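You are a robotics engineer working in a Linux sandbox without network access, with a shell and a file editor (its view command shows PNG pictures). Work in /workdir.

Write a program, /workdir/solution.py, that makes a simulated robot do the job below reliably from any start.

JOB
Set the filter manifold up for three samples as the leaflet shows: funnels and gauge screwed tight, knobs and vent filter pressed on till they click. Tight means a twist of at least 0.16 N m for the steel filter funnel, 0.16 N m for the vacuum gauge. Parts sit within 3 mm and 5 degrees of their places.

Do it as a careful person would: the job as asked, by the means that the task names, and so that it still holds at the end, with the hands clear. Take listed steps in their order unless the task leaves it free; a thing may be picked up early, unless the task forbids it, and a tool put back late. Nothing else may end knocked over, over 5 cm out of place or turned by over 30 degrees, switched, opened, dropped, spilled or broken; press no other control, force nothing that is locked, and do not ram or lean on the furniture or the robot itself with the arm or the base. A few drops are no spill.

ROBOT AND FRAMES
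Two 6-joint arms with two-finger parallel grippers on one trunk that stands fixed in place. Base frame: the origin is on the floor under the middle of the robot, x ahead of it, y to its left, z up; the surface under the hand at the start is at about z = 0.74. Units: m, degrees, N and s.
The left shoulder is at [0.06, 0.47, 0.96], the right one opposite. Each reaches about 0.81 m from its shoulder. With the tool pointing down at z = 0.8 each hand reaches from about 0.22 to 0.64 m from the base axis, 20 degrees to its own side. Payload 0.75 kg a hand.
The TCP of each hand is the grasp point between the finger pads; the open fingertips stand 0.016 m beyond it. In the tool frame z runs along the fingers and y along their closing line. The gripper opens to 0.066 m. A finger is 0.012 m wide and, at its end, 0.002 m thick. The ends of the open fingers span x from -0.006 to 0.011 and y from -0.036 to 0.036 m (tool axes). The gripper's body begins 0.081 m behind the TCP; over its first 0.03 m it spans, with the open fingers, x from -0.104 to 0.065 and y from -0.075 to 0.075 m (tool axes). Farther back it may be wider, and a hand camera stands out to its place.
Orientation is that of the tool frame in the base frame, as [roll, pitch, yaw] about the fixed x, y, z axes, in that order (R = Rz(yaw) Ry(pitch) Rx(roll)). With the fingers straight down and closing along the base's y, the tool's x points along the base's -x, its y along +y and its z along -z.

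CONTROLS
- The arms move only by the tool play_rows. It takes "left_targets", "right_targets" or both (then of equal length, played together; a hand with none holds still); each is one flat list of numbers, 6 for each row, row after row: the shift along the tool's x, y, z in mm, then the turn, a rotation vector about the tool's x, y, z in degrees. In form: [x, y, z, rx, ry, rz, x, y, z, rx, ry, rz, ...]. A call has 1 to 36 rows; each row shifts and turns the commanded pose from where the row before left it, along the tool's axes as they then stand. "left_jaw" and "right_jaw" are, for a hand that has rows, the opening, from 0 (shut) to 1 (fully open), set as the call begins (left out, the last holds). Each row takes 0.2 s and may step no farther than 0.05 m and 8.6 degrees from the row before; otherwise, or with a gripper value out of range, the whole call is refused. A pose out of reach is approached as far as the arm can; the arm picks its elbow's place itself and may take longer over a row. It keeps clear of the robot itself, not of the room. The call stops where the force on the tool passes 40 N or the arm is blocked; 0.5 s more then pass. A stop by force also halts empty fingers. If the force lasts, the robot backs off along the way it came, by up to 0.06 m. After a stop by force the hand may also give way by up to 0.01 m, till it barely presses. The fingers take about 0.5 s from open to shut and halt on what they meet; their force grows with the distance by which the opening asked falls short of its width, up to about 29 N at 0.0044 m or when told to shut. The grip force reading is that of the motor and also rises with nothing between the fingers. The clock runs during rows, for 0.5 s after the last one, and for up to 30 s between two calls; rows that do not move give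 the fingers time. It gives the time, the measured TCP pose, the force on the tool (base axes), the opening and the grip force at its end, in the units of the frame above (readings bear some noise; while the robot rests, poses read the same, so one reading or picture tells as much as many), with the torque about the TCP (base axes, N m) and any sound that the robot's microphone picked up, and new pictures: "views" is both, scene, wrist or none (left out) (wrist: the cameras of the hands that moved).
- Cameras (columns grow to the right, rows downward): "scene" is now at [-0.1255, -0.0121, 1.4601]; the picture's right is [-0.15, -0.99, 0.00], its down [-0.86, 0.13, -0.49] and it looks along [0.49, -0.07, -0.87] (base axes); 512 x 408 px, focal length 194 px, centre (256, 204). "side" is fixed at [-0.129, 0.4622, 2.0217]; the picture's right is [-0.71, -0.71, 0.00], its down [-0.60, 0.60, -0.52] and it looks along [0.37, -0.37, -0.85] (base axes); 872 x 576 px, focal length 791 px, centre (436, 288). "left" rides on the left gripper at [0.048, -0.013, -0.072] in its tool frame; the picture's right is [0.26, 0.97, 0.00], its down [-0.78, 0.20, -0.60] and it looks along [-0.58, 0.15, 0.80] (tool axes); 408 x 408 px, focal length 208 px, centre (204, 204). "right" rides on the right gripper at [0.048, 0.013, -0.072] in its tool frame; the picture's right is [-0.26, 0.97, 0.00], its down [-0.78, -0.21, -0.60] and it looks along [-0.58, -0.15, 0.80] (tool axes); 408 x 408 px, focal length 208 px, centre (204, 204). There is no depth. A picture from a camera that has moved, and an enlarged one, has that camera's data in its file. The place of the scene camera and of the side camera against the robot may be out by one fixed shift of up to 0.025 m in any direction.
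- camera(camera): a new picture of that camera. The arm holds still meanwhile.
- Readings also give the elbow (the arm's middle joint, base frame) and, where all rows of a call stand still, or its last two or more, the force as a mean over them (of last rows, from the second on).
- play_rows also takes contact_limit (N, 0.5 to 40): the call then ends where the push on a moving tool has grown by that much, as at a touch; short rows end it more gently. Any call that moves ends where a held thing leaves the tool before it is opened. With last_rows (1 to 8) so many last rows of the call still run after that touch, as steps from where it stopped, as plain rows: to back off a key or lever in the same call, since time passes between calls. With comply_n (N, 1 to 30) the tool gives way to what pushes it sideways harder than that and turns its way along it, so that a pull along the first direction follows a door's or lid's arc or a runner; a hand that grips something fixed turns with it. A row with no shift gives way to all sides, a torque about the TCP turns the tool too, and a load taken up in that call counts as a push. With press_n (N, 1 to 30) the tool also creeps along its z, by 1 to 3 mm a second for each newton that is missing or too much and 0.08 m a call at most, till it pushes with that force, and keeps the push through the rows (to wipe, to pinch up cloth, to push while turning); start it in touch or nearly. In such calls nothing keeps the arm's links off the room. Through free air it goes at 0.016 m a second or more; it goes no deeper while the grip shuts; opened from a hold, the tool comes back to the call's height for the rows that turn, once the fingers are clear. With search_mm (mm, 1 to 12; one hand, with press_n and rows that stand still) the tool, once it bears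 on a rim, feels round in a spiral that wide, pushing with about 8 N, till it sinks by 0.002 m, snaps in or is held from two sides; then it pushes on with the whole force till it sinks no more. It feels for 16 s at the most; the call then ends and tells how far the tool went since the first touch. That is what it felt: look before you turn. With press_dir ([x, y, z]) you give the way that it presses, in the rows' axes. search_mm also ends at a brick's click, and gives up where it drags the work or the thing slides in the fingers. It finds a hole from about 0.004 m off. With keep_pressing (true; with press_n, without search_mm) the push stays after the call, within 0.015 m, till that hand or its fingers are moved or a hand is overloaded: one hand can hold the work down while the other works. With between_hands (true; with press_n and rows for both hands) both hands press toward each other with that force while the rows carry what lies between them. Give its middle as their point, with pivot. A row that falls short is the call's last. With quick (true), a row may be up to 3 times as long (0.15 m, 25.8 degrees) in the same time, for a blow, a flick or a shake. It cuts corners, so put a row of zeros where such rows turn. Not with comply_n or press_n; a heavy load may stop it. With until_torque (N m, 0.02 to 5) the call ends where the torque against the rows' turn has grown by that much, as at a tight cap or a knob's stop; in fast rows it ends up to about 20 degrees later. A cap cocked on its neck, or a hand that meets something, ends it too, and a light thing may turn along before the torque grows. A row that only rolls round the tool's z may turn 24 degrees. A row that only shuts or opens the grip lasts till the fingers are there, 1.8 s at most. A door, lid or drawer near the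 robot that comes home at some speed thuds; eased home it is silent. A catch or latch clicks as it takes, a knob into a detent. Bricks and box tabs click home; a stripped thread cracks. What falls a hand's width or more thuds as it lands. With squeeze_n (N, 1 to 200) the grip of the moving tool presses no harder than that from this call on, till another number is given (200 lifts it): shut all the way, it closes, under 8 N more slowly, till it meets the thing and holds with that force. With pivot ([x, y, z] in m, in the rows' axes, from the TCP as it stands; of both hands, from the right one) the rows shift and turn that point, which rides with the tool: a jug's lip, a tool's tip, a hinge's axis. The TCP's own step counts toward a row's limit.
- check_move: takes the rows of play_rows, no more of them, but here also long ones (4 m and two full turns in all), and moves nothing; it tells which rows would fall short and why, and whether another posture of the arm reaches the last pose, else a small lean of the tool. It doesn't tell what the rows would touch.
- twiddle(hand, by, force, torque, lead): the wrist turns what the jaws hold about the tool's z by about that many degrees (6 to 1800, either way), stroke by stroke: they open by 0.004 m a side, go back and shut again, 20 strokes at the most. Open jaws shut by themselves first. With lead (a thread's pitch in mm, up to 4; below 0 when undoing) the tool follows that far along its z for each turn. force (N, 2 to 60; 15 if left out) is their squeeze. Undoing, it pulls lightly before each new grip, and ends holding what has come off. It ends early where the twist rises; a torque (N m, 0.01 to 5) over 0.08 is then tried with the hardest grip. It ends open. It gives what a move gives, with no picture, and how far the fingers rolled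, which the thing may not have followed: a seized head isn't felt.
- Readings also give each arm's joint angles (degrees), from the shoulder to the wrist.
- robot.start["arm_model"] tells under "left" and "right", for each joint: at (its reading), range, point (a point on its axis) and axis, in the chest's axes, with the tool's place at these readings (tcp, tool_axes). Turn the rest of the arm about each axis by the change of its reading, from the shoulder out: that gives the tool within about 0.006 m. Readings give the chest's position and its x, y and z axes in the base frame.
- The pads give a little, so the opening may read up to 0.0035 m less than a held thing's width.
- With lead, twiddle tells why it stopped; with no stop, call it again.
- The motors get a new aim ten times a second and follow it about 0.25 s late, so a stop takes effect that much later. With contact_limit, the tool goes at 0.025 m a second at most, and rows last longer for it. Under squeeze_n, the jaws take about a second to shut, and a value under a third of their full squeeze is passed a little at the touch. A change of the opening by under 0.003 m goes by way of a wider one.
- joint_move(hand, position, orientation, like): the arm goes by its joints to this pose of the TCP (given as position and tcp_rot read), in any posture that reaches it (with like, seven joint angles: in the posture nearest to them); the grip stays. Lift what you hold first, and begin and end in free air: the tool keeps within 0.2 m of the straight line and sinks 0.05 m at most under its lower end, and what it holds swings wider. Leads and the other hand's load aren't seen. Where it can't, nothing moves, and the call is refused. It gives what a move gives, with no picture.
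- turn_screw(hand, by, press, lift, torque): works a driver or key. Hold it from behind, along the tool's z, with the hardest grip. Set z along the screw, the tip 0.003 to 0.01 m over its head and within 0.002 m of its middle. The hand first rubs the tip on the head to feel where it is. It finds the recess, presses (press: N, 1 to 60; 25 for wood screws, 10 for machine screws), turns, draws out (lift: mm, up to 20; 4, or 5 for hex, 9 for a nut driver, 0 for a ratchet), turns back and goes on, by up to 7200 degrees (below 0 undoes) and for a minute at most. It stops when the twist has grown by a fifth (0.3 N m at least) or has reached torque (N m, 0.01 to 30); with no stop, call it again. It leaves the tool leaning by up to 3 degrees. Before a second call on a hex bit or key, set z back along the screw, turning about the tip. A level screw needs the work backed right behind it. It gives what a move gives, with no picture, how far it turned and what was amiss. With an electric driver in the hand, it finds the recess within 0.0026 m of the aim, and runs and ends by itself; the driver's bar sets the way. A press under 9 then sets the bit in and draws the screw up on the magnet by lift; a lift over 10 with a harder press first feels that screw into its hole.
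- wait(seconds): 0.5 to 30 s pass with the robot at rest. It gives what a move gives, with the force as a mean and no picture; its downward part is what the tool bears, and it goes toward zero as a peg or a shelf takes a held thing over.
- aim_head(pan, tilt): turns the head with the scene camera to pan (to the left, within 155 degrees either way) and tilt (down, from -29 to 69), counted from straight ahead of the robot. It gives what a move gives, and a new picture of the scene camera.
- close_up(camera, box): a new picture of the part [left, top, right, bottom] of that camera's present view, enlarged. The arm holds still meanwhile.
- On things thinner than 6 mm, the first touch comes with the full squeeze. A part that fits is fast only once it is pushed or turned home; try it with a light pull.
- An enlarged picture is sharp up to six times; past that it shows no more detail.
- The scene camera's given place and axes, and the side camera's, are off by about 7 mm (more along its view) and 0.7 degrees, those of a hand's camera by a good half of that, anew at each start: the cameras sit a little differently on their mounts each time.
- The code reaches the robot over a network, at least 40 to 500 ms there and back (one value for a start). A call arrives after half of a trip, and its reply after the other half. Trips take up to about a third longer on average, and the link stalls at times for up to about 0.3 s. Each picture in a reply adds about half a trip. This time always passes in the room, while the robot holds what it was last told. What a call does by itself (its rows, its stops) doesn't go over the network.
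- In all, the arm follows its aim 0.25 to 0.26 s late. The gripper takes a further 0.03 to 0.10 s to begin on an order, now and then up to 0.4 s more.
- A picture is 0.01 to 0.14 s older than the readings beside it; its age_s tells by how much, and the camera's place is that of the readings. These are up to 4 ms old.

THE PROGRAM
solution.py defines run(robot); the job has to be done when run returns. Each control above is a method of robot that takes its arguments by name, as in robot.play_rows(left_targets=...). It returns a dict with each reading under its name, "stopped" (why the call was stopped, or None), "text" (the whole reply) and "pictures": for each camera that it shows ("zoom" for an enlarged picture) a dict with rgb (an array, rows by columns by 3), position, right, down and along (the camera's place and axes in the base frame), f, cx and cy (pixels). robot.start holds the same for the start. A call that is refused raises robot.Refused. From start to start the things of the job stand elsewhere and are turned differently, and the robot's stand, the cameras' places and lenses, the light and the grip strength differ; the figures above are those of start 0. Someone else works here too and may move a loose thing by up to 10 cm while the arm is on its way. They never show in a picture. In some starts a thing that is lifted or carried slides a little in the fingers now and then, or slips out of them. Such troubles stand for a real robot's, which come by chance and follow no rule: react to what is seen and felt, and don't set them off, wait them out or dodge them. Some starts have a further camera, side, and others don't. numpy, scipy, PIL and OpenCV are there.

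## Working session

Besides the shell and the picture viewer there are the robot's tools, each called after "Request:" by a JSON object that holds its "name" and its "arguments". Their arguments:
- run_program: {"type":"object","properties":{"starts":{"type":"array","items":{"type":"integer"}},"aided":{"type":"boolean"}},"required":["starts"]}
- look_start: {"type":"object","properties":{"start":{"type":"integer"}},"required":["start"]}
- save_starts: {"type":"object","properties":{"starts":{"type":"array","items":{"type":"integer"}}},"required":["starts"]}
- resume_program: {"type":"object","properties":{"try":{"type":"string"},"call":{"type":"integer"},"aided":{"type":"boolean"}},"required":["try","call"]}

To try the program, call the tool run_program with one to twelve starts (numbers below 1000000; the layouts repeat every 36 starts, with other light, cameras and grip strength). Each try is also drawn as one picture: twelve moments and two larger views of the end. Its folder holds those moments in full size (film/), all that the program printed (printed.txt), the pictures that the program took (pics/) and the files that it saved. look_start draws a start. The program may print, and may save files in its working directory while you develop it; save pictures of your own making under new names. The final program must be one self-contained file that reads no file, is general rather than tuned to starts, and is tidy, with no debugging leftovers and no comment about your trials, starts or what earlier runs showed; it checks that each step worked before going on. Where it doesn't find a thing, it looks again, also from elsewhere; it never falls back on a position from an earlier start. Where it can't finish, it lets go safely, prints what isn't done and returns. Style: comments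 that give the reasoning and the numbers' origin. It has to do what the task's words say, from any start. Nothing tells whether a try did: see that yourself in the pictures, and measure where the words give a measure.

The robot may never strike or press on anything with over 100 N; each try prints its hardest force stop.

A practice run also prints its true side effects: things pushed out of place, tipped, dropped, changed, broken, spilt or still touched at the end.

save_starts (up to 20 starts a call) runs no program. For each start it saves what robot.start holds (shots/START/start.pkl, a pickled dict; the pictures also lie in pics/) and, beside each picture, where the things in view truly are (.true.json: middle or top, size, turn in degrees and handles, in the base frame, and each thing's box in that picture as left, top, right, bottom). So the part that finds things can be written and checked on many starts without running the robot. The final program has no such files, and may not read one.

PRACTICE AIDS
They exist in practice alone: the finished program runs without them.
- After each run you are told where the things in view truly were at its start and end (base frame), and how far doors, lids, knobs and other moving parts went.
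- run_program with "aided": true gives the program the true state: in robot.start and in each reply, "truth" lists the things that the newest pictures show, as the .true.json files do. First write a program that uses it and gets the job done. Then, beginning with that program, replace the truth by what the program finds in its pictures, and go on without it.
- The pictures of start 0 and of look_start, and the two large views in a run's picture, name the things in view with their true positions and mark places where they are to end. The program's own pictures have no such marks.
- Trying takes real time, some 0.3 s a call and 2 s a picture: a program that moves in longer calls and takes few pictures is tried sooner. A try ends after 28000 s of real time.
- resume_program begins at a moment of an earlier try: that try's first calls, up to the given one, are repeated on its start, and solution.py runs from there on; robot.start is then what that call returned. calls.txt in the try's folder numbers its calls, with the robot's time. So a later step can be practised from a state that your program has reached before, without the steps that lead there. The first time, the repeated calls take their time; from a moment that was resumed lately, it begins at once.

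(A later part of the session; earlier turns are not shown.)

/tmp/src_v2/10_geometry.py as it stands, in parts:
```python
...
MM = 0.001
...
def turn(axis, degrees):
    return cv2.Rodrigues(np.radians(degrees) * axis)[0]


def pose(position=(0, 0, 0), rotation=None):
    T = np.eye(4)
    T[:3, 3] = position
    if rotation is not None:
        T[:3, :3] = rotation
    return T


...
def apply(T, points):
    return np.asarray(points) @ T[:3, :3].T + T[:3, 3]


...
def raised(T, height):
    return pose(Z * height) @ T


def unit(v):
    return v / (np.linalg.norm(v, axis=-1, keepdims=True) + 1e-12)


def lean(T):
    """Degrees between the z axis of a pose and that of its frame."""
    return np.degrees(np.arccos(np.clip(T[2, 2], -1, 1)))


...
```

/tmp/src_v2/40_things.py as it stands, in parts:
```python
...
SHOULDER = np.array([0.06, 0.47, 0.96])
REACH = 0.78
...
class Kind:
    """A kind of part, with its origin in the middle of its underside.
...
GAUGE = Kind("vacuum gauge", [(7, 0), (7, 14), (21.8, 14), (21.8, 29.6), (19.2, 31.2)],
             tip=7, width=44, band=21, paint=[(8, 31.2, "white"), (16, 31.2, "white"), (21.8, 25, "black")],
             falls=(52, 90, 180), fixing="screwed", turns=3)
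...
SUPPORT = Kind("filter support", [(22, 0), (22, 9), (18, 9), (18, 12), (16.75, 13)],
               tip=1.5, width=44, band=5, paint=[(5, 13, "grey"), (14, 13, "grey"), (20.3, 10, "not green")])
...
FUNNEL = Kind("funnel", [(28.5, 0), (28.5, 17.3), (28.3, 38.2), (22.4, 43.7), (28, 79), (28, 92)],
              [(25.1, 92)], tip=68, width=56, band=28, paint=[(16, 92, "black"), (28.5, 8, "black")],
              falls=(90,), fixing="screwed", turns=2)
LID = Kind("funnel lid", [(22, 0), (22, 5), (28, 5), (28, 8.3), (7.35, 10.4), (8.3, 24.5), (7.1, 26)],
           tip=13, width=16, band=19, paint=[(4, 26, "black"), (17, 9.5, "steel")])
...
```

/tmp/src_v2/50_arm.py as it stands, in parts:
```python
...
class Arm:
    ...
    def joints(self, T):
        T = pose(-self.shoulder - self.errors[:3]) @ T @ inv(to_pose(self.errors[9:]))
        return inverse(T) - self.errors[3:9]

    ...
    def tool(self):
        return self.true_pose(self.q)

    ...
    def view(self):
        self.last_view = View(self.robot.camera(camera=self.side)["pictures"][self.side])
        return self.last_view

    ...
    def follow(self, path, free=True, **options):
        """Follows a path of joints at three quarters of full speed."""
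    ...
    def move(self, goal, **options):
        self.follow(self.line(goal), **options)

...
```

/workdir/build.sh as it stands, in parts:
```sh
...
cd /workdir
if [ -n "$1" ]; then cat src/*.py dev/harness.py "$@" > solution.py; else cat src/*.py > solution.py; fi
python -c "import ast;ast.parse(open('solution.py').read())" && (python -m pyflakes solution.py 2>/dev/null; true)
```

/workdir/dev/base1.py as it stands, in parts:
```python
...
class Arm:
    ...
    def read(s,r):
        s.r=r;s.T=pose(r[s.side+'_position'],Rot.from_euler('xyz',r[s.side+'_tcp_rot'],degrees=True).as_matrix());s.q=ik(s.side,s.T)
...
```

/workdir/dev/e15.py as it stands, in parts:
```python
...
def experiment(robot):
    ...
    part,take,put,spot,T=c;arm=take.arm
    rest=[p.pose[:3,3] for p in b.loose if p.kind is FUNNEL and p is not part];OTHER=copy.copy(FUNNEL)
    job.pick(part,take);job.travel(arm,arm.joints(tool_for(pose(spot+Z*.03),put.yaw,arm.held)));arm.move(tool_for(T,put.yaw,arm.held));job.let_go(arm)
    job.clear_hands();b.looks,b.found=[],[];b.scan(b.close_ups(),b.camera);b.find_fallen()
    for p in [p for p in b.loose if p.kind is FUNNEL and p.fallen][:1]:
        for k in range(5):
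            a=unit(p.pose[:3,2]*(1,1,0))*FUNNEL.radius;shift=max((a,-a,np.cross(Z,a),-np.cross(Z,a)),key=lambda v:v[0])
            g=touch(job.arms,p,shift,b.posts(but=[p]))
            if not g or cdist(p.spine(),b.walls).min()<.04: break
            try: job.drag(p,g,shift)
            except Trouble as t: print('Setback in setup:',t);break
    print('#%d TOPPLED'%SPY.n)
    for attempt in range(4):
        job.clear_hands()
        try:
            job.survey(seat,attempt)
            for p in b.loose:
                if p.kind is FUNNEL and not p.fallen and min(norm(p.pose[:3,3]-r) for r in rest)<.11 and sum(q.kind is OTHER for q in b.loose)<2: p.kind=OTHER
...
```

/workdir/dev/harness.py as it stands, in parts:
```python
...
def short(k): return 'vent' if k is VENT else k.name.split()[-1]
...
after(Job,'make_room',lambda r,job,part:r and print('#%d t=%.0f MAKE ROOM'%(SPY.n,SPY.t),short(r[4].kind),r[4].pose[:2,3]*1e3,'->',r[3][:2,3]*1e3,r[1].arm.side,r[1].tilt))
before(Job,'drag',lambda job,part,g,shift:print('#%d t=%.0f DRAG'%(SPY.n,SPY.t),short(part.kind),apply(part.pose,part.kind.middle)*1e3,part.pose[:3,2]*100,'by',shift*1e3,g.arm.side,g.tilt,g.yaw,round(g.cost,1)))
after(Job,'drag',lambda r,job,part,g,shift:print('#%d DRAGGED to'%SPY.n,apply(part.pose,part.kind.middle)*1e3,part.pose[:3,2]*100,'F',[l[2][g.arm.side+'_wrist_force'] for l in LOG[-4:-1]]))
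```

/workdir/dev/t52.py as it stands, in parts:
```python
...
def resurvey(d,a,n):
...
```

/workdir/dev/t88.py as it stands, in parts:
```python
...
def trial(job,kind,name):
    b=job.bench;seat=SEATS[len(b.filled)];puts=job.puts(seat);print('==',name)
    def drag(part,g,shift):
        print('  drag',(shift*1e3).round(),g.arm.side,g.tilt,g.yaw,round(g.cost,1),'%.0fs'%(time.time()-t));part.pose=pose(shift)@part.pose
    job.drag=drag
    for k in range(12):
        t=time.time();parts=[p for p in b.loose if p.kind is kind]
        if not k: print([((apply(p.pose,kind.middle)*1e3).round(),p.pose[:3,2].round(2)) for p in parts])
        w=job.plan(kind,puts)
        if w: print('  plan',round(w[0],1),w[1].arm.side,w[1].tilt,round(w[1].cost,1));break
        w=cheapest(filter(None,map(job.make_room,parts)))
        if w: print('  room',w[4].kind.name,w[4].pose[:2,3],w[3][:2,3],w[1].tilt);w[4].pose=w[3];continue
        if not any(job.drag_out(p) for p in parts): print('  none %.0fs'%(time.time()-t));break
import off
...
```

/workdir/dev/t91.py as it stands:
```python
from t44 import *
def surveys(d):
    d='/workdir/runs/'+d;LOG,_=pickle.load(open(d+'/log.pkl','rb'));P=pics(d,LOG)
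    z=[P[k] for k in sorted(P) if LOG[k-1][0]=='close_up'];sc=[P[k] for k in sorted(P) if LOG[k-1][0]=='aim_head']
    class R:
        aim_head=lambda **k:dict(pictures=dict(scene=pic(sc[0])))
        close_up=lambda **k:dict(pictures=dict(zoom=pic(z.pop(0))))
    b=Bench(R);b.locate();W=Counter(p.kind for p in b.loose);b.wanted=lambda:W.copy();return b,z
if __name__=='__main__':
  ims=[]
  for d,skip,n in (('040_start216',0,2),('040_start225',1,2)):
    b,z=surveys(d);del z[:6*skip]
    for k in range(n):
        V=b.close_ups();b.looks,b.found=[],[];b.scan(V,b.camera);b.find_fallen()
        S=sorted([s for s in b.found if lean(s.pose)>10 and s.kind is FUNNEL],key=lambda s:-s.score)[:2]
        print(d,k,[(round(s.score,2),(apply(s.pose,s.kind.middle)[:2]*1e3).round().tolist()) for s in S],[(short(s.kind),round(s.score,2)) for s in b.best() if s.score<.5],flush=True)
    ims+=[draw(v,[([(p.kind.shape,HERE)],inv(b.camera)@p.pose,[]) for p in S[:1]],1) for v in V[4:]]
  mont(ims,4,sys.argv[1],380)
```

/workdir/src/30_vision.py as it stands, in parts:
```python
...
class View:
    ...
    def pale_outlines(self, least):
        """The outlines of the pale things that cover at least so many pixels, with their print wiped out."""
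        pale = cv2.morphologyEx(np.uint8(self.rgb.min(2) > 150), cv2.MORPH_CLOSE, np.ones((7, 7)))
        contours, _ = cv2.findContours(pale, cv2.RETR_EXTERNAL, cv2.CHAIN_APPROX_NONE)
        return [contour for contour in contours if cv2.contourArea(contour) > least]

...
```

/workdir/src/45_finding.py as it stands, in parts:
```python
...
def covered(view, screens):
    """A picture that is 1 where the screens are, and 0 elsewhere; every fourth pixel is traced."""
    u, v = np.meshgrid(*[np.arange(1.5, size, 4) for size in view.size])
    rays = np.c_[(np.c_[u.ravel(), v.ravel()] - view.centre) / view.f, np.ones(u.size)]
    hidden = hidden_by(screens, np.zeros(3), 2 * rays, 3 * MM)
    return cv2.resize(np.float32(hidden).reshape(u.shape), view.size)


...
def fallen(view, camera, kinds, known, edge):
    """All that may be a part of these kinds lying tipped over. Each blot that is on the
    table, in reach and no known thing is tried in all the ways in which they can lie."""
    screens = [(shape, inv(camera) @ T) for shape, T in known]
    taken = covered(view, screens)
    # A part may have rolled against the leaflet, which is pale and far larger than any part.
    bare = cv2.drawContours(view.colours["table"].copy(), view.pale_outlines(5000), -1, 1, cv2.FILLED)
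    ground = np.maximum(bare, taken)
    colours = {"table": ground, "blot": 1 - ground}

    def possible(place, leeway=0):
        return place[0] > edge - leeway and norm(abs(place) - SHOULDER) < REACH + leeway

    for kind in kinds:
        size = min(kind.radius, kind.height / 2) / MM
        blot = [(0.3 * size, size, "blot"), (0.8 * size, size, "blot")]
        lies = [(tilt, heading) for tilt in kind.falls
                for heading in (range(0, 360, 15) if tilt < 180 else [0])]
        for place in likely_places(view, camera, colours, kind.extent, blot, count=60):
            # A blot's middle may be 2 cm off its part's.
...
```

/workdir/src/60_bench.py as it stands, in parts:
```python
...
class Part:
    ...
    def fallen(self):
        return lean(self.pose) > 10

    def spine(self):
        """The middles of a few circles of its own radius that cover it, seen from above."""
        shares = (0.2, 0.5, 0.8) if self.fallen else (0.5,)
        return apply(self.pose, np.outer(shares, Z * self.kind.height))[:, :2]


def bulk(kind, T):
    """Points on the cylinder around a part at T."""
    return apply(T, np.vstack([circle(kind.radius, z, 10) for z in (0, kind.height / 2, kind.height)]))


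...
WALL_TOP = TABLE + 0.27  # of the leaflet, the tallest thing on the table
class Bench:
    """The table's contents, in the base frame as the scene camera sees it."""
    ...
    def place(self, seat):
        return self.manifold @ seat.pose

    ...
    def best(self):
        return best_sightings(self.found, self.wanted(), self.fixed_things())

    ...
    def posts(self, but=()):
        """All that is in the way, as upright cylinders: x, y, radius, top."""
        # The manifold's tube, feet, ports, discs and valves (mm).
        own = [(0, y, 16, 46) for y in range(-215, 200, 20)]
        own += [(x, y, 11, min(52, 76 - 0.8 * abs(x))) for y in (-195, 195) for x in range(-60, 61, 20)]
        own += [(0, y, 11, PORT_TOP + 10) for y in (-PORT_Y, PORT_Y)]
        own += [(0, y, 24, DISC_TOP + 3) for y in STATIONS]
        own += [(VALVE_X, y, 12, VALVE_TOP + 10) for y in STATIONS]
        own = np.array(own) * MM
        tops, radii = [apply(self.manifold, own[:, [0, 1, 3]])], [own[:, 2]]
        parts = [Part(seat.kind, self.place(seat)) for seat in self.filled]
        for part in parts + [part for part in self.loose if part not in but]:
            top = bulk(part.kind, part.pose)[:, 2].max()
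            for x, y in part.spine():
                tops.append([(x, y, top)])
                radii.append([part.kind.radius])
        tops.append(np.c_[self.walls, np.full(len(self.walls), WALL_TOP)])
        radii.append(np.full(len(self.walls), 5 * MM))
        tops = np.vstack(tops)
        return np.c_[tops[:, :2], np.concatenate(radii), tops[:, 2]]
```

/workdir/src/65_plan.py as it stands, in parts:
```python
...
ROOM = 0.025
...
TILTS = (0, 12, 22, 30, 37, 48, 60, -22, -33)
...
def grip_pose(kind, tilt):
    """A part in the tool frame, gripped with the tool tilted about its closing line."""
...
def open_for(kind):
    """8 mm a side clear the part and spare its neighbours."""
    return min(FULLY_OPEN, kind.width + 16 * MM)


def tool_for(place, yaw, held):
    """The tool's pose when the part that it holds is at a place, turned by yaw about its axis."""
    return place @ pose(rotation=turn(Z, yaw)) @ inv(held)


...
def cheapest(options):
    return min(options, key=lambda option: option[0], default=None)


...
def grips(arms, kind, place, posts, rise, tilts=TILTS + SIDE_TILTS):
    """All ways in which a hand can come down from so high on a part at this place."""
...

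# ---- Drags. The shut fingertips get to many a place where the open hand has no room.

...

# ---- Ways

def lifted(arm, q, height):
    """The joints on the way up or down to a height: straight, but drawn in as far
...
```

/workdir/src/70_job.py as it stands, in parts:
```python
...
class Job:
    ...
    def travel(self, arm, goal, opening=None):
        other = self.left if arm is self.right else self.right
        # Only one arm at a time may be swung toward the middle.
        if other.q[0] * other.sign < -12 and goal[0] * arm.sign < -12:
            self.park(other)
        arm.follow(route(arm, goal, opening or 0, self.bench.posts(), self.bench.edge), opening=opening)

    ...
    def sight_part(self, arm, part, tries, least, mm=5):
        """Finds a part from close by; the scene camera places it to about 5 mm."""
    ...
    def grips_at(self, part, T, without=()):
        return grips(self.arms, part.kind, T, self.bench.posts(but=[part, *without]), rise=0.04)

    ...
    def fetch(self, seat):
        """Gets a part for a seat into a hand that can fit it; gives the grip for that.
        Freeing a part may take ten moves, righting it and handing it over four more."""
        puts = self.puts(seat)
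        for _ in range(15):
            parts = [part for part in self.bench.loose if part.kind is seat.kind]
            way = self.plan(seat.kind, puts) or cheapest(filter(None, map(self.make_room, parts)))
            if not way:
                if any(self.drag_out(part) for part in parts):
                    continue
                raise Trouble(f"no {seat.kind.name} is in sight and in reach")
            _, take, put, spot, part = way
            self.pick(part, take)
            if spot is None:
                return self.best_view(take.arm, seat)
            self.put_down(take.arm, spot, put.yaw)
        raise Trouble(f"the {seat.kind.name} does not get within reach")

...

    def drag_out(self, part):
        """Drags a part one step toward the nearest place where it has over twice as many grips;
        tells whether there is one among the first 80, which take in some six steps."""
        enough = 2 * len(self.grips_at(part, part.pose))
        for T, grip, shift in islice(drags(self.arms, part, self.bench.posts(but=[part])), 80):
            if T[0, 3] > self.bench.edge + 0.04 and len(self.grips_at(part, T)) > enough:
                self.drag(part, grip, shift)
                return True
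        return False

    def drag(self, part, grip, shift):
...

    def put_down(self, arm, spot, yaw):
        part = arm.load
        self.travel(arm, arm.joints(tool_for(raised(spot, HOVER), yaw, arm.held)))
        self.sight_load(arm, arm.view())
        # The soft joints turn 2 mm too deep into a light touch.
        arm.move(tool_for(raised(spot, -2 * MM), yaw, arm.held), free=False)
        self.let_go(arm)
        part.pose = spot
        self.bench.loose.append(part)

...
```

View /tmp/a.png

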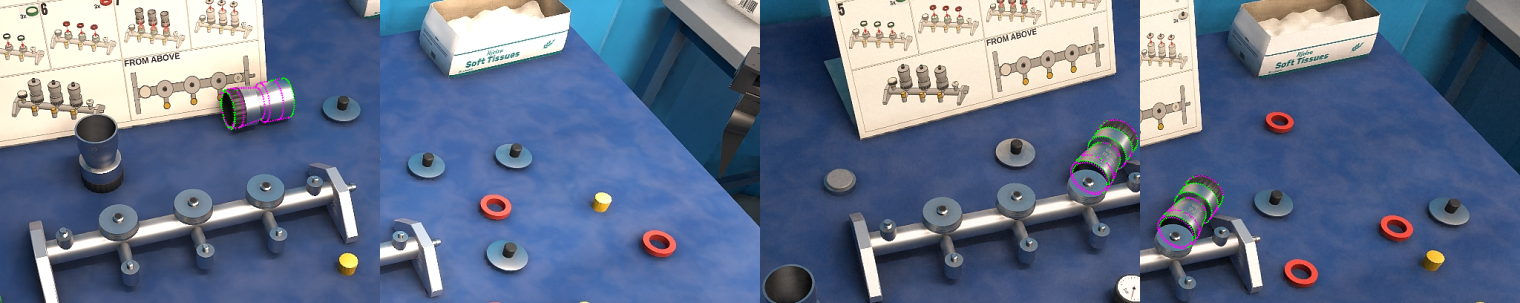

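```bash
cd /workdir; python - <<'EOF'
def sub(f,a,b,n=1):
    s=open(f).read();assert s.count(a)==n,(f,a,s.count(a));open(f,'w').write(s.replace(a,b))
def between(f,a,b,new):
    s=open(f).read();i=s.index(a);j=s.index(b,i);open(f,'w').write(s[:i]+new+s[j:])
f='src/45_finding.py'
between(f,'    taken = covered(view, screens)\n','    def possible(','''    # A part may have rolled against the leaflet, which is pale and far larger than any part.
    # It counts only half as ground, since the glare on steel may be taken for some of it.
    leaflet = cv2.drawContours(np.zeros_like(view.power), view.pale_outlines(5000), -1, 0.5, cv2.FILLED)
    ground = np.max([view.colours["table"], covered(view, screens), leaflet], axis=0)
    colours = {"table": ground, "blot": np.float32(ground < 0.5)}

''')
f='src/60_bench.py'
between(f,'    def spine(self):','def bulk(','''    def posts(self):
        """A few upright cylinders that cover it: x, y, radius, top."""
        kind, shares = self.kind, (0.2, 0.5, 0.8) if self.fallen else (0.5,)
        top = bulk(kind, self.pose)[:, 2].max()
        return np.array([(*apply(self.pose, Z * share * kind.height)[:2], kind.radius, top) for share in shares])


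''')
s=open(f).read();i=s.index('        tops, radii = [apply(self.manifold')
s=s[:i]+'''        own[:, [0, 1, 3]] = apply(self.manifold, own[:, [0, 1, 3]])
        parts = [Part(seat.kind, self.place(seat)) for seat in self.filled] + self.loose
        walls = np.c_[self.walls, np.tile((5 * MM, WALL_TOP), (len(self.walls), 1))]
        return np.vstack([own, *(part.posts() for part in parts if part not in but), walls])


'''
open(f,'w').write(s)
between('src/65_plan.py','# ---- Drags.','# ---- Ways','''# ---- Nudges. The shut fingertips get to many a place where the open hand has no room.

# Their touch is planned as the grip of a mere point, whose width makes open_for give 0.
POINT = Kind("point", [(0, 0), (0, 1)], tip=0, width=-16, band=0, paint=[])


def rolls(part, shift):
    """Whether this shift is across the axis of a part that lies on its side."""
    axis = part.pose[:3, 2]
    return abs(axis[2]) < 0.3 and abs(axis @ unit(shift)) < 0.7


def nudge_ends(part, shift):
    """Where the fingertips begin and end the stroke that shifts a part so."""
    middle, points = apply(part.pose, Z * part.kind.band), bulk(part.kind, part.pose)
    if rolls(part, shift):
        # Its top goes twice as far as its middle. Aimed 6 mm too deep, the soft joints bear on it lightly.
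        top = np.r_[middle[:2], points[:, 2].max() - 6 * MM]
        return pose(top - shift / 2), pose(top + 1.5 * shift)
    # Else they would slide over it. They push from behind, and come down with room for their flanks.
    way = unit(shift)
    back = middle - way * (((middle - points) @ way).max() + 4 * MM)
    return pose(back - 0.7 * shift), pose(back + shift)


def touch(arms, part, shift, posts):
    """The best way to hold a hand that suits both ends of a nudge, or None."""
    # The leaflet leans back by 30 degrees, which leaves a hand at least 25 mm more room than its foot.
    posts = posts + np.outer(posts[:, 3] == WALL_TOP, (0.025, 0, 0, 0))
    start, end = nudge_ends(part, shift)
    first = grips(arms, POINT, start, posts if rolls(part, shift) else np.r_[posts, part.posts()], 0.05, TILTS)
    last = grips(arms, POINT, end, posts, ROOM, TILTS)
    return cheapest(a._replace(cost=a.cost + b.cost) for a, b in product(first, last) if a[1:] == b[1:])


def nudges(arms, part, posts):
    """The poses to which nudges of a radius each, along and across its axis, can take a part,
    nearest first; each with the touch and the shift of the first nudge on the way there."""
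    radius, axis, own = part.kind.radius, part.pose[:3, 2], part.posts()[:, :2]
    grid = turn(Z, np.degrees(np.arctan2(axis[1], axis[0])) * part.fallen)[:, :2] * radius

    def room(shift):
        return (cdist(own + shift[:2], posts[:, :2]) - posts[:, 2]).min() - radius

    # It may stay about as close to things as it is now.
    least = min(room(np.zeros(3)) - 2 * MM, 5 * MM)
    queue, seen = [((0, 0), None)], {(0, 0)}
    for (i, j), first in queue:
        for cell in sorted({(i + 1, j), (i - 1, j), (i, j + 1), (i, j - 1)} - seen):
            shift = grid @ cell
            T = pose(shift) @ part.pose
            if room(shift) > least and norm(abs(T[:3, 3]) - SHOULDER) < REACH:
                nudge = first or (touch(arms, part, shift, posts), shift)
                if nudge[0]:
                    seen.add(cell)
                    queue.append((cell, nudge))
                    yield T, *nudge


''')
f='src/70_job.py'
between(f,'    def drag_out(','    def put_down(','''    def work_free(self, part):
        """Nudges a part one step toward the nearest place where it has over twice as many
        grips; tells whether there is one among the first 80, which take in six steps or more."""
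        enough = 2 * len(self.grips_at(part, part.pose))
        for T, grip, shift in islice(nudges(self.arms, part, self.bench.posts(but=[part])), 80):
            if T[0, 3] > self.bench.edge + 0.04 and len(self.grips_at(part, T)) > enough:
                self.nudge(part, grip, shift)
                return True
        return False

    def nudge(self, part, grip, shift):
        arm, held = grip.arm, grip_pose(POINT, grip.tilt)
        start, _ = nudge_ends(part, shift)
        rise = part.posts()[0, 3] + 0.02 - start[2, 3]
        self.travel(arm, arm.joints(tool_for(raised(start, rise), grip.yaw, held)), open_for(POINT))
        self.sight_part(arm, part, tries=30, least=0.42)
        for end in nudge_ends(part, shift):
            arm.move(tool_for(end, grip.yaw, held), free=False)
        arm.follow(lifted(arm, arm.q, arm.tool[2, 3] + rise), free=False)
        part.pose = pose(shift) @ part.pose
        # It may have stopped short or rolled on.
        self.sight_part(arm, part, tries=90, least=0.42, mm=12)

''')
sub(f,'self.drag_out(part)','self.work_free(part)')
sub('dev/harness.py',"(Job,'drag',","(Job,'nudge',",2)
sub('dev/e15.py',"job.drag(","job.nudge(");sub('dev/e15.py',"p.spine()","p.posts()[:,:2]")
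sub('dev/t88.py',"job.drag=","job.nudge=");sub('dev/t88.py',"job.drag_out","job.work_free")
EOF
cd dev; (python t91.py /tmp/a.png > /tmp/o2 2>&1; python t87.py >> /tmp/o2 2>&1) & timeout 500 python t88.py; wait; sed 's/np.float64//g' /tmp/o2
```

```text
== 1031
[(array([654., -34., 769.]), array([ 0.48, -0.88, -0.02]))]
  drag [-14.  25.   0.] right 60 60 22.3 1s
  drag [-14.  25.   0.] right 48 60 18.0 0s
  plan 25.7 left 135 7.0
== 023_start47
[(array([ 683., -461.,  769.]), array([ 0.16, -0.99, -0.03]))]
  drag [-28.  -4.   0.] right -33 -165 10.0 1s
  drag [-28.  -4.   0.] right -22 -135 6.1 1s
  plan 22.7 right -110 7.8
== 031_start90
[(array([ 334., -312.,  749.]), array([ 0.05, -0.07, -1.  ]))]
  drag [-7. 10.  0.] right -22 -120 15.5 1s
  drag [-7. 10.  0.] right -22 -120 17.9 1s
  drag [-10.  -7.   0.] right -22 135 12.4 1s
  plan 40.3 right 135 16.2
== 031_start92
[(array([ 634., -137.,  762.]), array([ 0.56, -0.02,  0.83]))]
  drag [ -1. -28.   0.] right 37 0 13.6 1s
  drag [ 1. 28.  0.] right 37 0 18.8 1s
  drag [ -1. -28.   0.] right 37 0 13.6 1s
  drag [ 1. 28.  0.] right 37 0 18.8 1s
  drag [ -1. -28.   0.] right 37 0 13.6 1s
  drag [ 1. 28.  0.] right 37 0 18.8 1s
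  drag [ -1. -28.   0.] right 37 0 13.6 1s
  drag [ 1. 28.  0.] right 37 0 18.8 1s
  drag [ -1. -28.   0.] right 37 0 13.6 2s
  drag [ 1. 28.  0.] right 37 0 18.8 1s
  drag [ -1. -28.   0.] right 37 0 13.6 1s
  drag [ 1. 28.  0.] right 37 0 18.8 1s
== 031_start93
[(array([ 383., -180.,  749.]), array([-0.,  0.,  1.]))]
  none 2s
== 031_start58
[(array([253.,  96., 758.]), array([ 0.  ,  0.1 , -0.99]))]
  none 8s
040_start216 0 [((0.52), [647.0, -337.0]), ((0.51), [647.0, -337.0])] []
040_start216 1 [((0.51), [647.0, -337.0]), ((0.5), [647.0, -337.0])] []
040_start225 0 [((0.48), [511.0, -416.0]), ((0.47), [511.0, -415.0])] [('funnel', (0.48))]
040_start225 1 [((0.49), [511.0, -415.0]), ((0.48), [511.0, -416.0])] [('funnel', (0.49))]
t 8.313527345657349
0.51 [ 0.6545 -0.0335  0.7688] [ 0.4817 -0.876  -0.0235]
0.5 [ 0.6543 -0.0335  0.769 ] [ 0.4791 -0.8775 -0.023 ]
0.31 [ 0.6554 -0.0329  0.7686] [-0.4781  0.8768  0.052 ]
t 8.561931371688843
0.54 [ 0.6549 -0.0335  0.7685] [ 0.4792 -0.8774 -0.0225]
0.52 [ 0.6543 -0.0335  0.7691] [ 0.479  -0.8775 -0.0229]
0.52 [ 0.6539 -0.0335  0.7694] [ 0.4813 -0.8762 -0.0236]
t 8.050315380096436
0.5 [ 0.6541 -0.0335  0.7691] [ 0.4799 -0.877  -0.0228]
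0.32 [ 0.6556 -0.0329  0.7685] [-0.4774  0.8772  0.0519]
0.25 [ 0.6602 -0.0305  0.7688] [ 0.567  -0.8236  0.0133]
  grips []
```

```bash
cd /workdir; python - <<'EOF'
def sub(f,a,b,n=1):
    s=open(f).read();assert s.count(a)==n,(f,a,s.count(a));open(f,'w').write(s.replace(a,b))
def between(f,a,b,new):
    s=open(f).read();i=s.index(a);j=s.index(b,i);open(f,'w').write(s[:i]+new+s[j:])
between('src/65_plan.py','def nudges(','# ---- Ways','''def nudges(arms, part, posts):
    """The poses to which nudges of a radius each, along and across its axis, can take a part,
    nearest first; each with the touch and the shift of the first nudge on the way there."""
    radius, axis = part.kind.radius, part.pose[:3, 2]
    along = unit(axis * (1, 1, 0)) if 10 < lean(part.pose) < 170 else X
    shifts = [turn(Z, angle) @ along * radius for angle in range(0, 360, 90)]

    def room(moved):
        return (cdist(moved.posts()[:, :2], posts[:, :2]) - posts[:, 2]).min() - radius

    # It may stay about as close to things as it is now.
    least = min(room(part) - 2 * MM, 5 * MM)
    queue = [(part, None)]
    for here, first in queue:
        for shift in shifts:
            there = Part(part.kind, pose(shift) @ here.pose)
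            new = not any(np.allclose(there.pose, other.pose) for other, _ in queue)
            if new and room(there) > least and (grip := touch(arms, here, shift, posts)):
                queue.append((there, first or (grip, shift)))
                yield there.pose, *queue[-1][1]


''')
sub('src/70_job.py','among the first 80, which take in six steps or more','among the first 60, which take in five steps or more')
sub('src/70_job.py','posts(but=[part])), 80)','posts(but=[part])), 60)')
EOF
cd dev; cat > t92.py <<'EOF'
from t52 import *
cases=(('031_start92',830,855),('023_start47',509,537),('031_start91',571,596),('031_start90',139,165))
for d,a,n in cases[:int(sys.argv[1])]:
    ff=Bench.find_fallen;Bench.find_fallen=lambda b:None;job,m=resurvey(d,a,n);b=job.bench;Bench.find_fallen=ff
    up=[(s.kind.shape,s.pose) for s in b.best() if s.score>s.kind.sure];t=time.time()
    print(d,'standing unsure',[(short(s.kind),float(round(s.score,2))) for s in b.best() if s.score<=s.kind.sure])
    for kind in (LID,FUNNEL,SUPPORT,GAUGE)[:int(sys.argv[2])]:
        S=[(s,i) for i,(v,c,k) in enumerate(b.looks) if i in(3,4,5,10,11) for s in fallen(v,c,[kind],k+up,b.edge-.025)]
        S.sort(key=lambda s:-s[0].score);out=[]
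        for s,i in S:
            m=apply(s.pose,kind.middle)[:2]
            if s.score>.2 and all(norm(m-o)>.02 for o,_ in out): out.append((m,'%.2f@%d,%d/v%d'%(s.score,*(m*1e3),i)))
        print('  ',short(kind),' '.join(o for _,o in out[:4]),'%.0fs'%(time.time()-t),flush=True)
EOF
(SRC=/tmp/src_v2 timeout 560 python t92.py 4 4 > /tmp/o1 2>&1 & timeout 560 python t92.py 4 4 > /tmp/o2 2>&1; wait); echo old; cat /tmp/o1; echo new; cat /tmp/o2
```

```text
old
031_start92 standing unsure []
   lid 0.33@651,55/v11 0.22@613,-229/v4 26s
   funnel  30s
   support 0.44@647,72/v10 0.34@635,-305/v4 0.31@680,-794/v5 0.26@460,-802/v5 60s
   gauge 0.27@413,-789/v5 68s
023_start47 standing unsure []
   lid 0.34@696,-493/v5 0.27@671,-436/v5 0.27@702,-513/v4 0.20@721,-505/v4 25s
   funnel 0.53@683,-460/v4 0.31@682,-440/v5 34s
   support 0.42@241,224/v10 0.37@435,-902/v5 0.37@241,316/v10 0.36@241,282/v10 72s
   gauge 0.29@232,125/v10 0.28@674,-428/v4 0.23@231,323/v10 0.21@228,355/v10 81s
031_start91 standing unsure []
   lid 0.24@664,-425/v11 21s
   funnel  23s
   support 0.43@454,-161/v4 0.35@453,-347/v5 0.34@645,-432/v4 0.32@453,-253/v4 52s
   gauge  58s
031_start90 standing unsure []
   lid 0.28@634,-372/v11 0.27@633,-304/v11 0.26@634,-278/v11 0.24@655,-380/v5 25s
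   funnel  29s
   support 0.35@639,-385/v4 0.35@528,473/v10 0.32@641,-78/v4 0.31@637,-184/v11 56s
   gauge  62s
new
031_start92 standing unsure []
   lid 0.38@613,-229/v4 16s
   funnel  21s
   support 0.48@645,-58/v4 0.44@644,29/v3 0.44@643,54/v10 0.42@637,-22/v10 80s
   gauge 0.33@611,-213/v4 0.27@413,-789/v5 90s
023_start47 standing unsure []
   lid 0.36@683,-429/v4 0.27@696,-494/v5 0.24@714,-507/v5 0.21@666,-482/v5 28s
   funnel 0.52@683,-460/v4 0.29@683,-439/v5 0.28@676,-389/v5 0.26@696,-419/v5 37s
   support 0.46@684,-240/v4 0.42@241,224/v10 0.40@688,-286/v4 0.40@689,-309/v4 96s
   gauge 0.35@678,-423/v4 0.29@232,125/v10 0.23@231,323/v10 0.21@228,355/v10 106s
031_start91 standing unsure []
   lid 0.44@732,-199/v4 0.42@712,-244/v4 0.42@696,-292/v4 0.41@437,-283/v11 46s
   funnel  48s
   support 0.45@713,-215/v4 0.44@736,-153/v4 0.41@727,-186/v11 0.40@454,-161/v4 119s
   gauge 0.24@433,-294/v11 0.22@461,-438/v5 136s
031_start90 standing unsure []
   lid 0.48@774,-672/v5 0.41@644,-134/v4 0.38@643,-248/v4 0.37@644,-81/v4 47s
   funnel  49s
   support 0.47@699,-418/v11 0.47@759,-668/v5 0.43@644,-161/v4 0.40@639,-301/v4 126s
   gauge 0.26@791,-607/v5 0.22@393,-35/v4 0.20@390,-354/v4 138s
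```

```bash
cd /workdir; ls; ls src dev | head -200; cat build.sh; wc -l src/*
```

```text
build.sh
d.sh
dev
p.sh
pics
res.sh
res2.sh
runs
s.sh
shots
solution.py
src
start0
v
dev:
ba.py
base0.py
base1.py
cam.pkl
e1.py
e10.py
e11.py
e12.py
e13.py
e14.py
e15.py
e2.py
e3.py
e4.py
e5.py
e6.py
e7.py
e8.py
e9.py
fing.pkl
harness.py
kin.pkl
lg.py
lib.py
looks
man.pkl
mont.py
off.py
parts.pkl
replay.py
routes
st.py
sub.py
surv.pkl
t1.py
t10.py
t11.py
t12.py
t13.py
t14.py
t15.py
t16.py
t17.py
t18.py
t19.py
t2.py
t20.py
t21.py
t22.py
t23.py
t24.py
t25.py
t26.py
t27.py
t28.py
t29.py
t3.py
t30.py
t31.py
t32.py
t33.py
t34.py
t35.py
t36.py
t37.py
t38.py
t39.py
t4.py
t40.py
t41.py
t42.py
t43.py
t44.py
t45.py
t46.py
t47.py
t48.py
t49.py
t5.py
t50.py
t51.py
t52.py
t53.py
t54.py
t55.py
t56.py
t57.py
t58.py
t59.py
t6.py
t60.py
t61.py
t62.py
t63.py
t7.py
t70.py
t71.py
t72.py
t73.py
t74.py
t75.py
t76.py
t77.py
t78.py
t79.py
t8.py
t80.py
t81.py
t82.py
t83.py
t84.py
t85.py
t86.py
t87.py
t88.py
t89.py
t9.py
t90.py
t91.py
t92.py

src:
00_head.py
10_geometry.py
20_shapes.py
30_vision.py
40_things.py
45_finding.py
50_arm.py
60_bench.py
65_plan.py
70_job.py
90_run.py
#!/bin/bash
# ./build.sh dev/eX.py  -> experiment ; ./build.sh -> final
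cd /workdir
if [ -n "$1" ]; then cat src/*.py dev/harness.py "$@" > solution.py; else cat src/*.py > solution.py; fi
python -c "import ast;ast.parse(open('solution.py').read())" && (python -m pyflakes solution.py 2>/dev/null; true)
   36 src/00_head.py
   77 src/10_geometry.py
  110 src/20_shapes.py
  208 src/30_vision.py
   95 src/40_things.py
  209 src/45_finding.py
  291 src/50_arm.py
  172 src/60_bench.py
  276 src/65_plan.py
  531 src/70_job.py
   12 src/90_run.py
 2017 total
```

```bash
cd /workdir; cat src/45_finding.py; diff /tmp/src_v2/45_finding.py src/45_finding.py
```

```text
# --------------------------------------------------------------------------
# Finding things on the table, in any camera's picture
# --------------------------------------------------------------------------

# score: from 0 to 1; pose and camera: in the base frame.
Sighting = namedtuple("Sighting", "score kind pose view camera")


def sliding(mm, degrees=0.01):
    """Covariance of a thing that stands level at a known height."""
    return spread((mm, mm, 0.3), (0.1, 0.1, degrees))


def lying(kind, T, mm):
    """Covariance of a fallen part, whose tilt and heading are in doubt as well."""
    return spread((mm, mm, 1), 4, pose(kind.middle, T[:3, :3].T))


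def circle(radius, height, count=24):
    a = np.linspace(0, 2 * np.pi, count, endpoint=False)
    return np.c_[radius * np.cos(a), radius * np.sin(a), np.full(count, height)]


def on_table(view, camera, pixel):
    """Where a pixel's ray meets the table; one near the horizon just ends far off."""
    way = camera[:3, :3] @ view.ray(pixel)
    return camera[:3, 3] + way * (TABLE - camera[2, 3]) / min(way[2], -0.2)


def likely_places(view, camera, colours, around, rings, count=5):
    """Where the table, seen from above, has these rings of colour with blue so far around."""
    cell = 2.5 * MM
    corners = np.array([on_table(view, camera, view.size * (u, v))[:2] for u in (0, 1) for v in (0, 1)])
    # Only what is both in the picture and in front of the arms.
    low, high = np.maximum(corners.min(0), (0.1, -1.0)), np.minimum(corners.max(0), (0.8, 0.6))
    if np.any(high - low < 0.05):
        return []
    grid = np.dstack(np.meshgrid(*[np.arange(a, b, cell) for a, b in zip(low, high)], TABLE))

    def share(radius, height, colour):
        at = view.project(apply(inv(camera), grid + Z * height))
        n = int(radius / cell) + 1
        kernel = np.maximum(1 - abs(np.hypot(*np.mgrid[-n:n + 1, -n:n + 1]) - radius / cell), 0)
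        return cv2.filter2D(sample(colours[colour], at) * view.shows(at), -1, kernel / kernel.sum())

    score = np.sqrt(share(around + 8 * MM, 0, "table").clip(0))
    for radius, height, colour in rings:
        # Of a ring on the side wall, less than half is ever in sight.
        most = 0.4 if radius * MM >= around else 1
        score *= np.minimum(share(radius * MM, height * MM, colour) / most, 1)
    return [grid[row, col] for (col, row), value in peaks(score, 5, count) if value > 0.06]


def paint_share(view, kind, T, screens):
    """How much of its least well matched colour a part at T shows; none if its first is hidden."""
    shares = []
    for radius, height, colour in kind.paint:
        points = circle(radius * MM, height * MM)
        points = apply(T, points[~hidden_by([(kind.shape, HERE)], inv(T)[:3, 3], points, -0.3 * MM)])
        at = view.project(points)
        at = at[view.shows(at) & ~hidden_by(screens, np.zeros(3), points, MM)]
        if len(at) >= 6:
            shares.append(sample(view.colours[colour], at[None]).mean())
        elif not shares:
            return 0.0
    return min(shares)


def own_share(view, kind, T, beneath, screens):
    """How much a part at T shows of what the things beneath it lack: a vivid colour, or else some edges."""
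    radius, height, colour = kind.paint[0]
    if colour in ("yellow", "green", "red"):
        at = view.project(apply(T, circle(radius * MM, height * MM)))
        return sample(view.colours[colour], at[None]).mean()
    at, normals = view.trace(T, *outline(view, [(kind.shape, HERE)], T, screens))
    own = cdist(at, view.project(outline(view, beneath, HERE)[0])).min(1) > 4
    return np.sum(own & (abs(view.edge_offsets(at, normals, 2)) < 0.8)) / max(own.sum(), 1)


def outline_score(view, kind, f, screens, ground):
    """How well a fit's edges match; a part that is half hidden can't score in full.
    Nor can a likeness in the leaflet or off the table, which has little blue around it."""
    whole = len(visible_edges([(kind.shape, HERE)], inv(f.T)[:3, 3], 3 * norm(f.T[:3, 3]) / view.f)[0])
    middle = apply(f.T, kind.middle)
    halo = apply(pose(middle, swing(Z, unit(middle))), circle(kind.extent + 4 * MM, 0))
    at = view.project(halo)
    open_view = view.shows(at) & ~hidden_by(screens, np.zeros(3), 2 * halo, MM)
    blue = (sample(ground, at[None]) * open_view).sum() / max(open_view.sum(), 1)
    return np.sqrt(f.share * f.count / whole) * min(1, blue / 0.6)


def standing(view, camera, kinds, known):
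    """All that may be a part of these kinds standing on the table.
    known: the things, with their poses, whose places are known already."""
    screens = [(shape, inv(camera) @ T) for shape, T in known]
    for kind in kinds:
        for place in likely_places(view, camera, view.colours, kind.radius, kind.paint):
            guess = inv(camera) @ pose(place)
            if paint_share(view, kind, guess, screens):
                f = fit(view, [(kind.shape, HERE)], guess, sliding(4), screens, tries=1)
                score = outline_score(view, kind, f, screens, view.colours["table"])
                score *= np.sqrt(paint_share(view, kind, f.T, screens))
                yield Sighting(score, kind, levelled(camera @ f.T, TABLE), view, camera)


def covered(view, screens):
    """A picture that is 1 where the screens are, and 0 elsewhere; every fourth pixel is traced."""
    u, v = np.meshgrid(*[np.arange(1.5, size, 4) for size in view.size])
    rays = np.c_[(np.c_[u.ravel(), v.ravel()] - view.centre) / view.f, np.ones(u.size)]
    hidden = hidden_by(screens, np.zeros(3), 2 * rays, 3 * MM)
    return cv2.resize(np.float32(hidden).reshape(u.shape), view.size)


def match_blot(view, camera, kind, T, reach, ground):
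    """Slides a part at T over the table till it covers none of the ground and some
    of its own colour, and has ground just around it: (how well, pose)."""
    eye = apply(inv(T), camera[:3, 3])
    skin = np.vstack([circle(r, z, 12) for r, z in kind.shape[0].profile]) - kind.middle
    inside, outside = kind.middle + 0.8 * skin, kind.middle + 1.25 * skin
    outside = outside[~hidden_by([(kind.shape, HERE)], eye, 2 * outside - eye, MM)]
    steps = np.linspace(-reach, reach, 15 if reach else 1)
    shifts = np.array(list(product(steps, steps, [0])))
    inside, outside = [view.project(apply(inv(camera), apply(T, points) + shifts[:, None]))
                       for points in (inside, outside)]
    own = np.minimum(5 * sample(view.colours[kind.paint[-1][2]], inside).mean(1), 1)
    score = own * (1 - sample(ground, inside).mean(1)) * sample(ground, outside).mean(1)
    return score.max(), pose(shifts[score >= score.max() - 0.01].mean(0)) @ T


def fallen(view, camera, kinds, known, edge):
    """All that may be a part of these kinds lying tipped over. Each blot that is on the
    table, in reach and no known thing is tried in all the ways in which they can lie."""
    screens = [(shape, inv(camera) @ T) for shape, T in known]
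    # A part may have rolled against the leaflet, which is pale and far larger than any part.
    # It counts only half as ground, since the glare on steel may be taken for some of it.
    leaflet = cv2.drawContours(np.zeros_like(view.power), view.pale_outlines(5000), -1, 0.5, cv2.FILLED)
    ground = np.max([view.colours["table"], covered(view, screens), leaflet], axis=0)
    colours = {"table": ground, "blot": np.float32(ground < 0.5)}

    def possible(place, leeway=0):
        return place[0] > edge - leeway and norm(abs(place) - SHOULDER) < REACH + leeway

    for kind in kinds:
        size = min(kind.radius, kind.height / 2) / MM
        blot = [(0.3 * size, size, "blot"), (0.8 * size, size, "blot")]
        lies = [(tilt, heading) for tilt in kind.falls
                for heading in (range(0, 360, 15) if tilt < 180 else [0])]
        for place in likely_places(view, camera, colours, kind.extent, blot, count=60):
            # A blot's middle may be 2 cm off its part's.
            if not possible(place, leeway=0.02):
                continue
            rough = [match_blot(view, camera, kind, kind.resting(place, *lie), 0.8 * kind.extent, ground)
                     for lie in lies]
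            least = max(0.3, 0.8 * max(match for match, _ in rough))
            for T in (T for match, T in rough if match > least):
                f = fit(view, [(kind.shape, HERE)], inv(camera) @ T, lying(kind, T, 4), screens, tries=5)
                # Steel mirrors the blue, so that even a true match may be no better than 0.6.
                # In a tie with a standing part, that one is the likelier.
                match, _ = match_blot(view, camera, kind, camera @ f.T, 0, ground)
                score = 0.95 * outline_score(view, kind, f, screens, ground) * np.sqrt(min(1, match / 0.6))
                if possible(apply(camera @ f.T, kind.middle)):
                    yield Sighting(score, kind, camera @ f.T, view, camera)


def best_sightings(found, wanted, known):
    """Takes the best of the sightings that don't contradict one another;
    wanted tells how many of each kind."""
    taken = []
    for s in sorted(found, key=lambda s: -s.score):
        # A part in plain sight scores 0.5 or more, a chance likeness seldom 0.3.
        if s.score < 0.3 or sum(t.kind is s.kind for t in taken) >= wanted[s.kind]:
            continue
        others = known + [(t.kind.shape, t.pose) for t in taken]
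        screens = [(shape, inv(s.camera) @ T) for shape, T in others]
        middles = [T[:3, 3] for _, T in known] + [apply(t.pose, t.kind.middle) for t in taken]
        apart = norm((middles - apply(s.pose, s.kind.middle))[:, :2], axis=1).min() > s.kind.radius + 8 * MM
        if apart and (lean(s.pose) > 1 or paint_share(s.view, s.kind, inv(s.camera) @ s.pose, screens)):
            taken.append(s)
    return taken


def find_manifold(views, assembly, askew):
    """The manifold's pose, turned by so many degrees at most, and the scene camera's, corrected
    so that the manifold stands level on the table; None if no picture shows it."""
    rough = []
    # Its outline is slid 60 pixels each way from each of twelve points of each picture.
    for view, u, v in product(views, (0.3, 0.5, 0.7), (0.15, 0.38, 0.62, 0.85)):
        middle = view.size * (u, v)
        guess = inv(view.told) @ pose(on_table(view, view.told, middle))
        points, ways = outline(view, assembly, guess, pixels=10)
        for yaw in range(-askew, askew + 1, 3):
            score = view.shift_scores(*view.trace(guess @ pose(rotation=turn(Z, yaw)), points, ways), 60)
            (spot, value), = peaks(score, 4, 1)
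            place = on_table(view, view.told, middle + spot - 60)
            rough.append((value * len(points), view, pose(place, turn(Z, yaw))))
    fits = []
    # The stations look alike, so that a rough match may be one station off.
    for (_, view, T), y in product(sorted(rough, key=lambda r: -r[0])[:4], STATIONS):
        guess = inv(view.told) @ T @ pose(Y * y * MM)
        # The camera's stated errors, and those of the rough search.
        cov = spread(15, 0.7, inv(guess)) + sliding(15, 2)
        fits.append(fit(view, assembly, guess, cov, tries=40))
    best = max(fits, key=lambda f: f.count * f.share)
    if best.share < 0.55:
        return None
    level = levelled(views[0].told @ best.T, TABLE)
    return level, level @ inv(best.T)


30c30
< def likely_places(view, camera, around, rings, count=5):
---
> def likely_places(view, camera, colours, around, rings, count=5):
44c44
<         return cv2.filter2D(sample(view.colours[colour], at) * view.shows(at), -1, kernel / kernel.sum())
---
>         return cv2.filter2D(sample(colours[colour], at) * view.shows(at), -1, kernel / kernel.sum())
80c80
< def outline_score(view, kind, f, screens):
---
> def outline_score(view, kind, f, screens, ground):
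88c88
<     blue = (sample(view.colours["table"], at[None]) * open_view).sum() / max(open_view.sum(), 1)
---
>     blue = (sample(ground, at[None]) * open_view).sum() / max(open_view.sum(), 1)
97c97
<         for place in likely_places(view, camera, kind.radius, kind.paint):
---
>         for place in likely_places(view, camera, view.colours, kind.radius, kind.paint):
101c101,102
<                 score = outline_score(view, kind, f, screens) * np.sqrt(paint_share(view, kind, f.T, screens))
---
>                 score = outline_score(view, kind, f, screens, view.colours["table"])
>                 score *= np.sqrt(paint_share(view, kind, f.T, screens))
133,134c134,138
<     taken = covered(view, screens)
<     ground = np.maximum(view.colours["table"], taken)
---
>     # A part may have rolled against the leaflet, which is pale and far larger than any part.
>     # It counts only half as ground, since the glare on steel may be taken for some of it.
>     leaflet = cv2.drawContours(np.zeros_like(view.power), view.pale_outlines(5000), -1, 0.5, cv2.FILLED)
>     ground = np.max([view.colours["table"], covered(view, screens), leaflet], axis=0)
>     colours = {"table": ground, "blot": np.float32(ground < 0.5)}
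136,137c140,141
<     def possible(place):
<         return place[0] > edge and norm(abs(place) - SHOULDER) < REACH
---
>     def possible(place, leeway=0):
>         return place[0] > edge - leeway and norm(abs(place) - SHOULDER) < REACH + leeway
141c145
<         blot = [(0.3 * size, size, "not table"), (0.8 * size, size, "not table")]
---
>         blot = [(0.3 * size, size, "blot"), (0.8 * size, size, "blot")]
144,145c148
<         for place in likely_places(view, camera, kind.extent, blot, count=60):
<             at = view.project(apply(inv(camera), place + Z * size * MM))
---
>         for place in likely_places(view, camera, colours, kind.extent, blot, count=60):
147c150
<             if sample(taken, at[None, None]) or not possible(place + 0.02 * X):
---
>             if not possible(place, leeway=0.02):
157c160
<                 score = 0.95 * outline_score(view, kind, f, screens) * np.sqrt(min(1, match / 0.6))
---
>                 score = 0.95 * outline_score(view, kind, f, screens, ground) * np.sqrt(min(1, match / 0.6))
```

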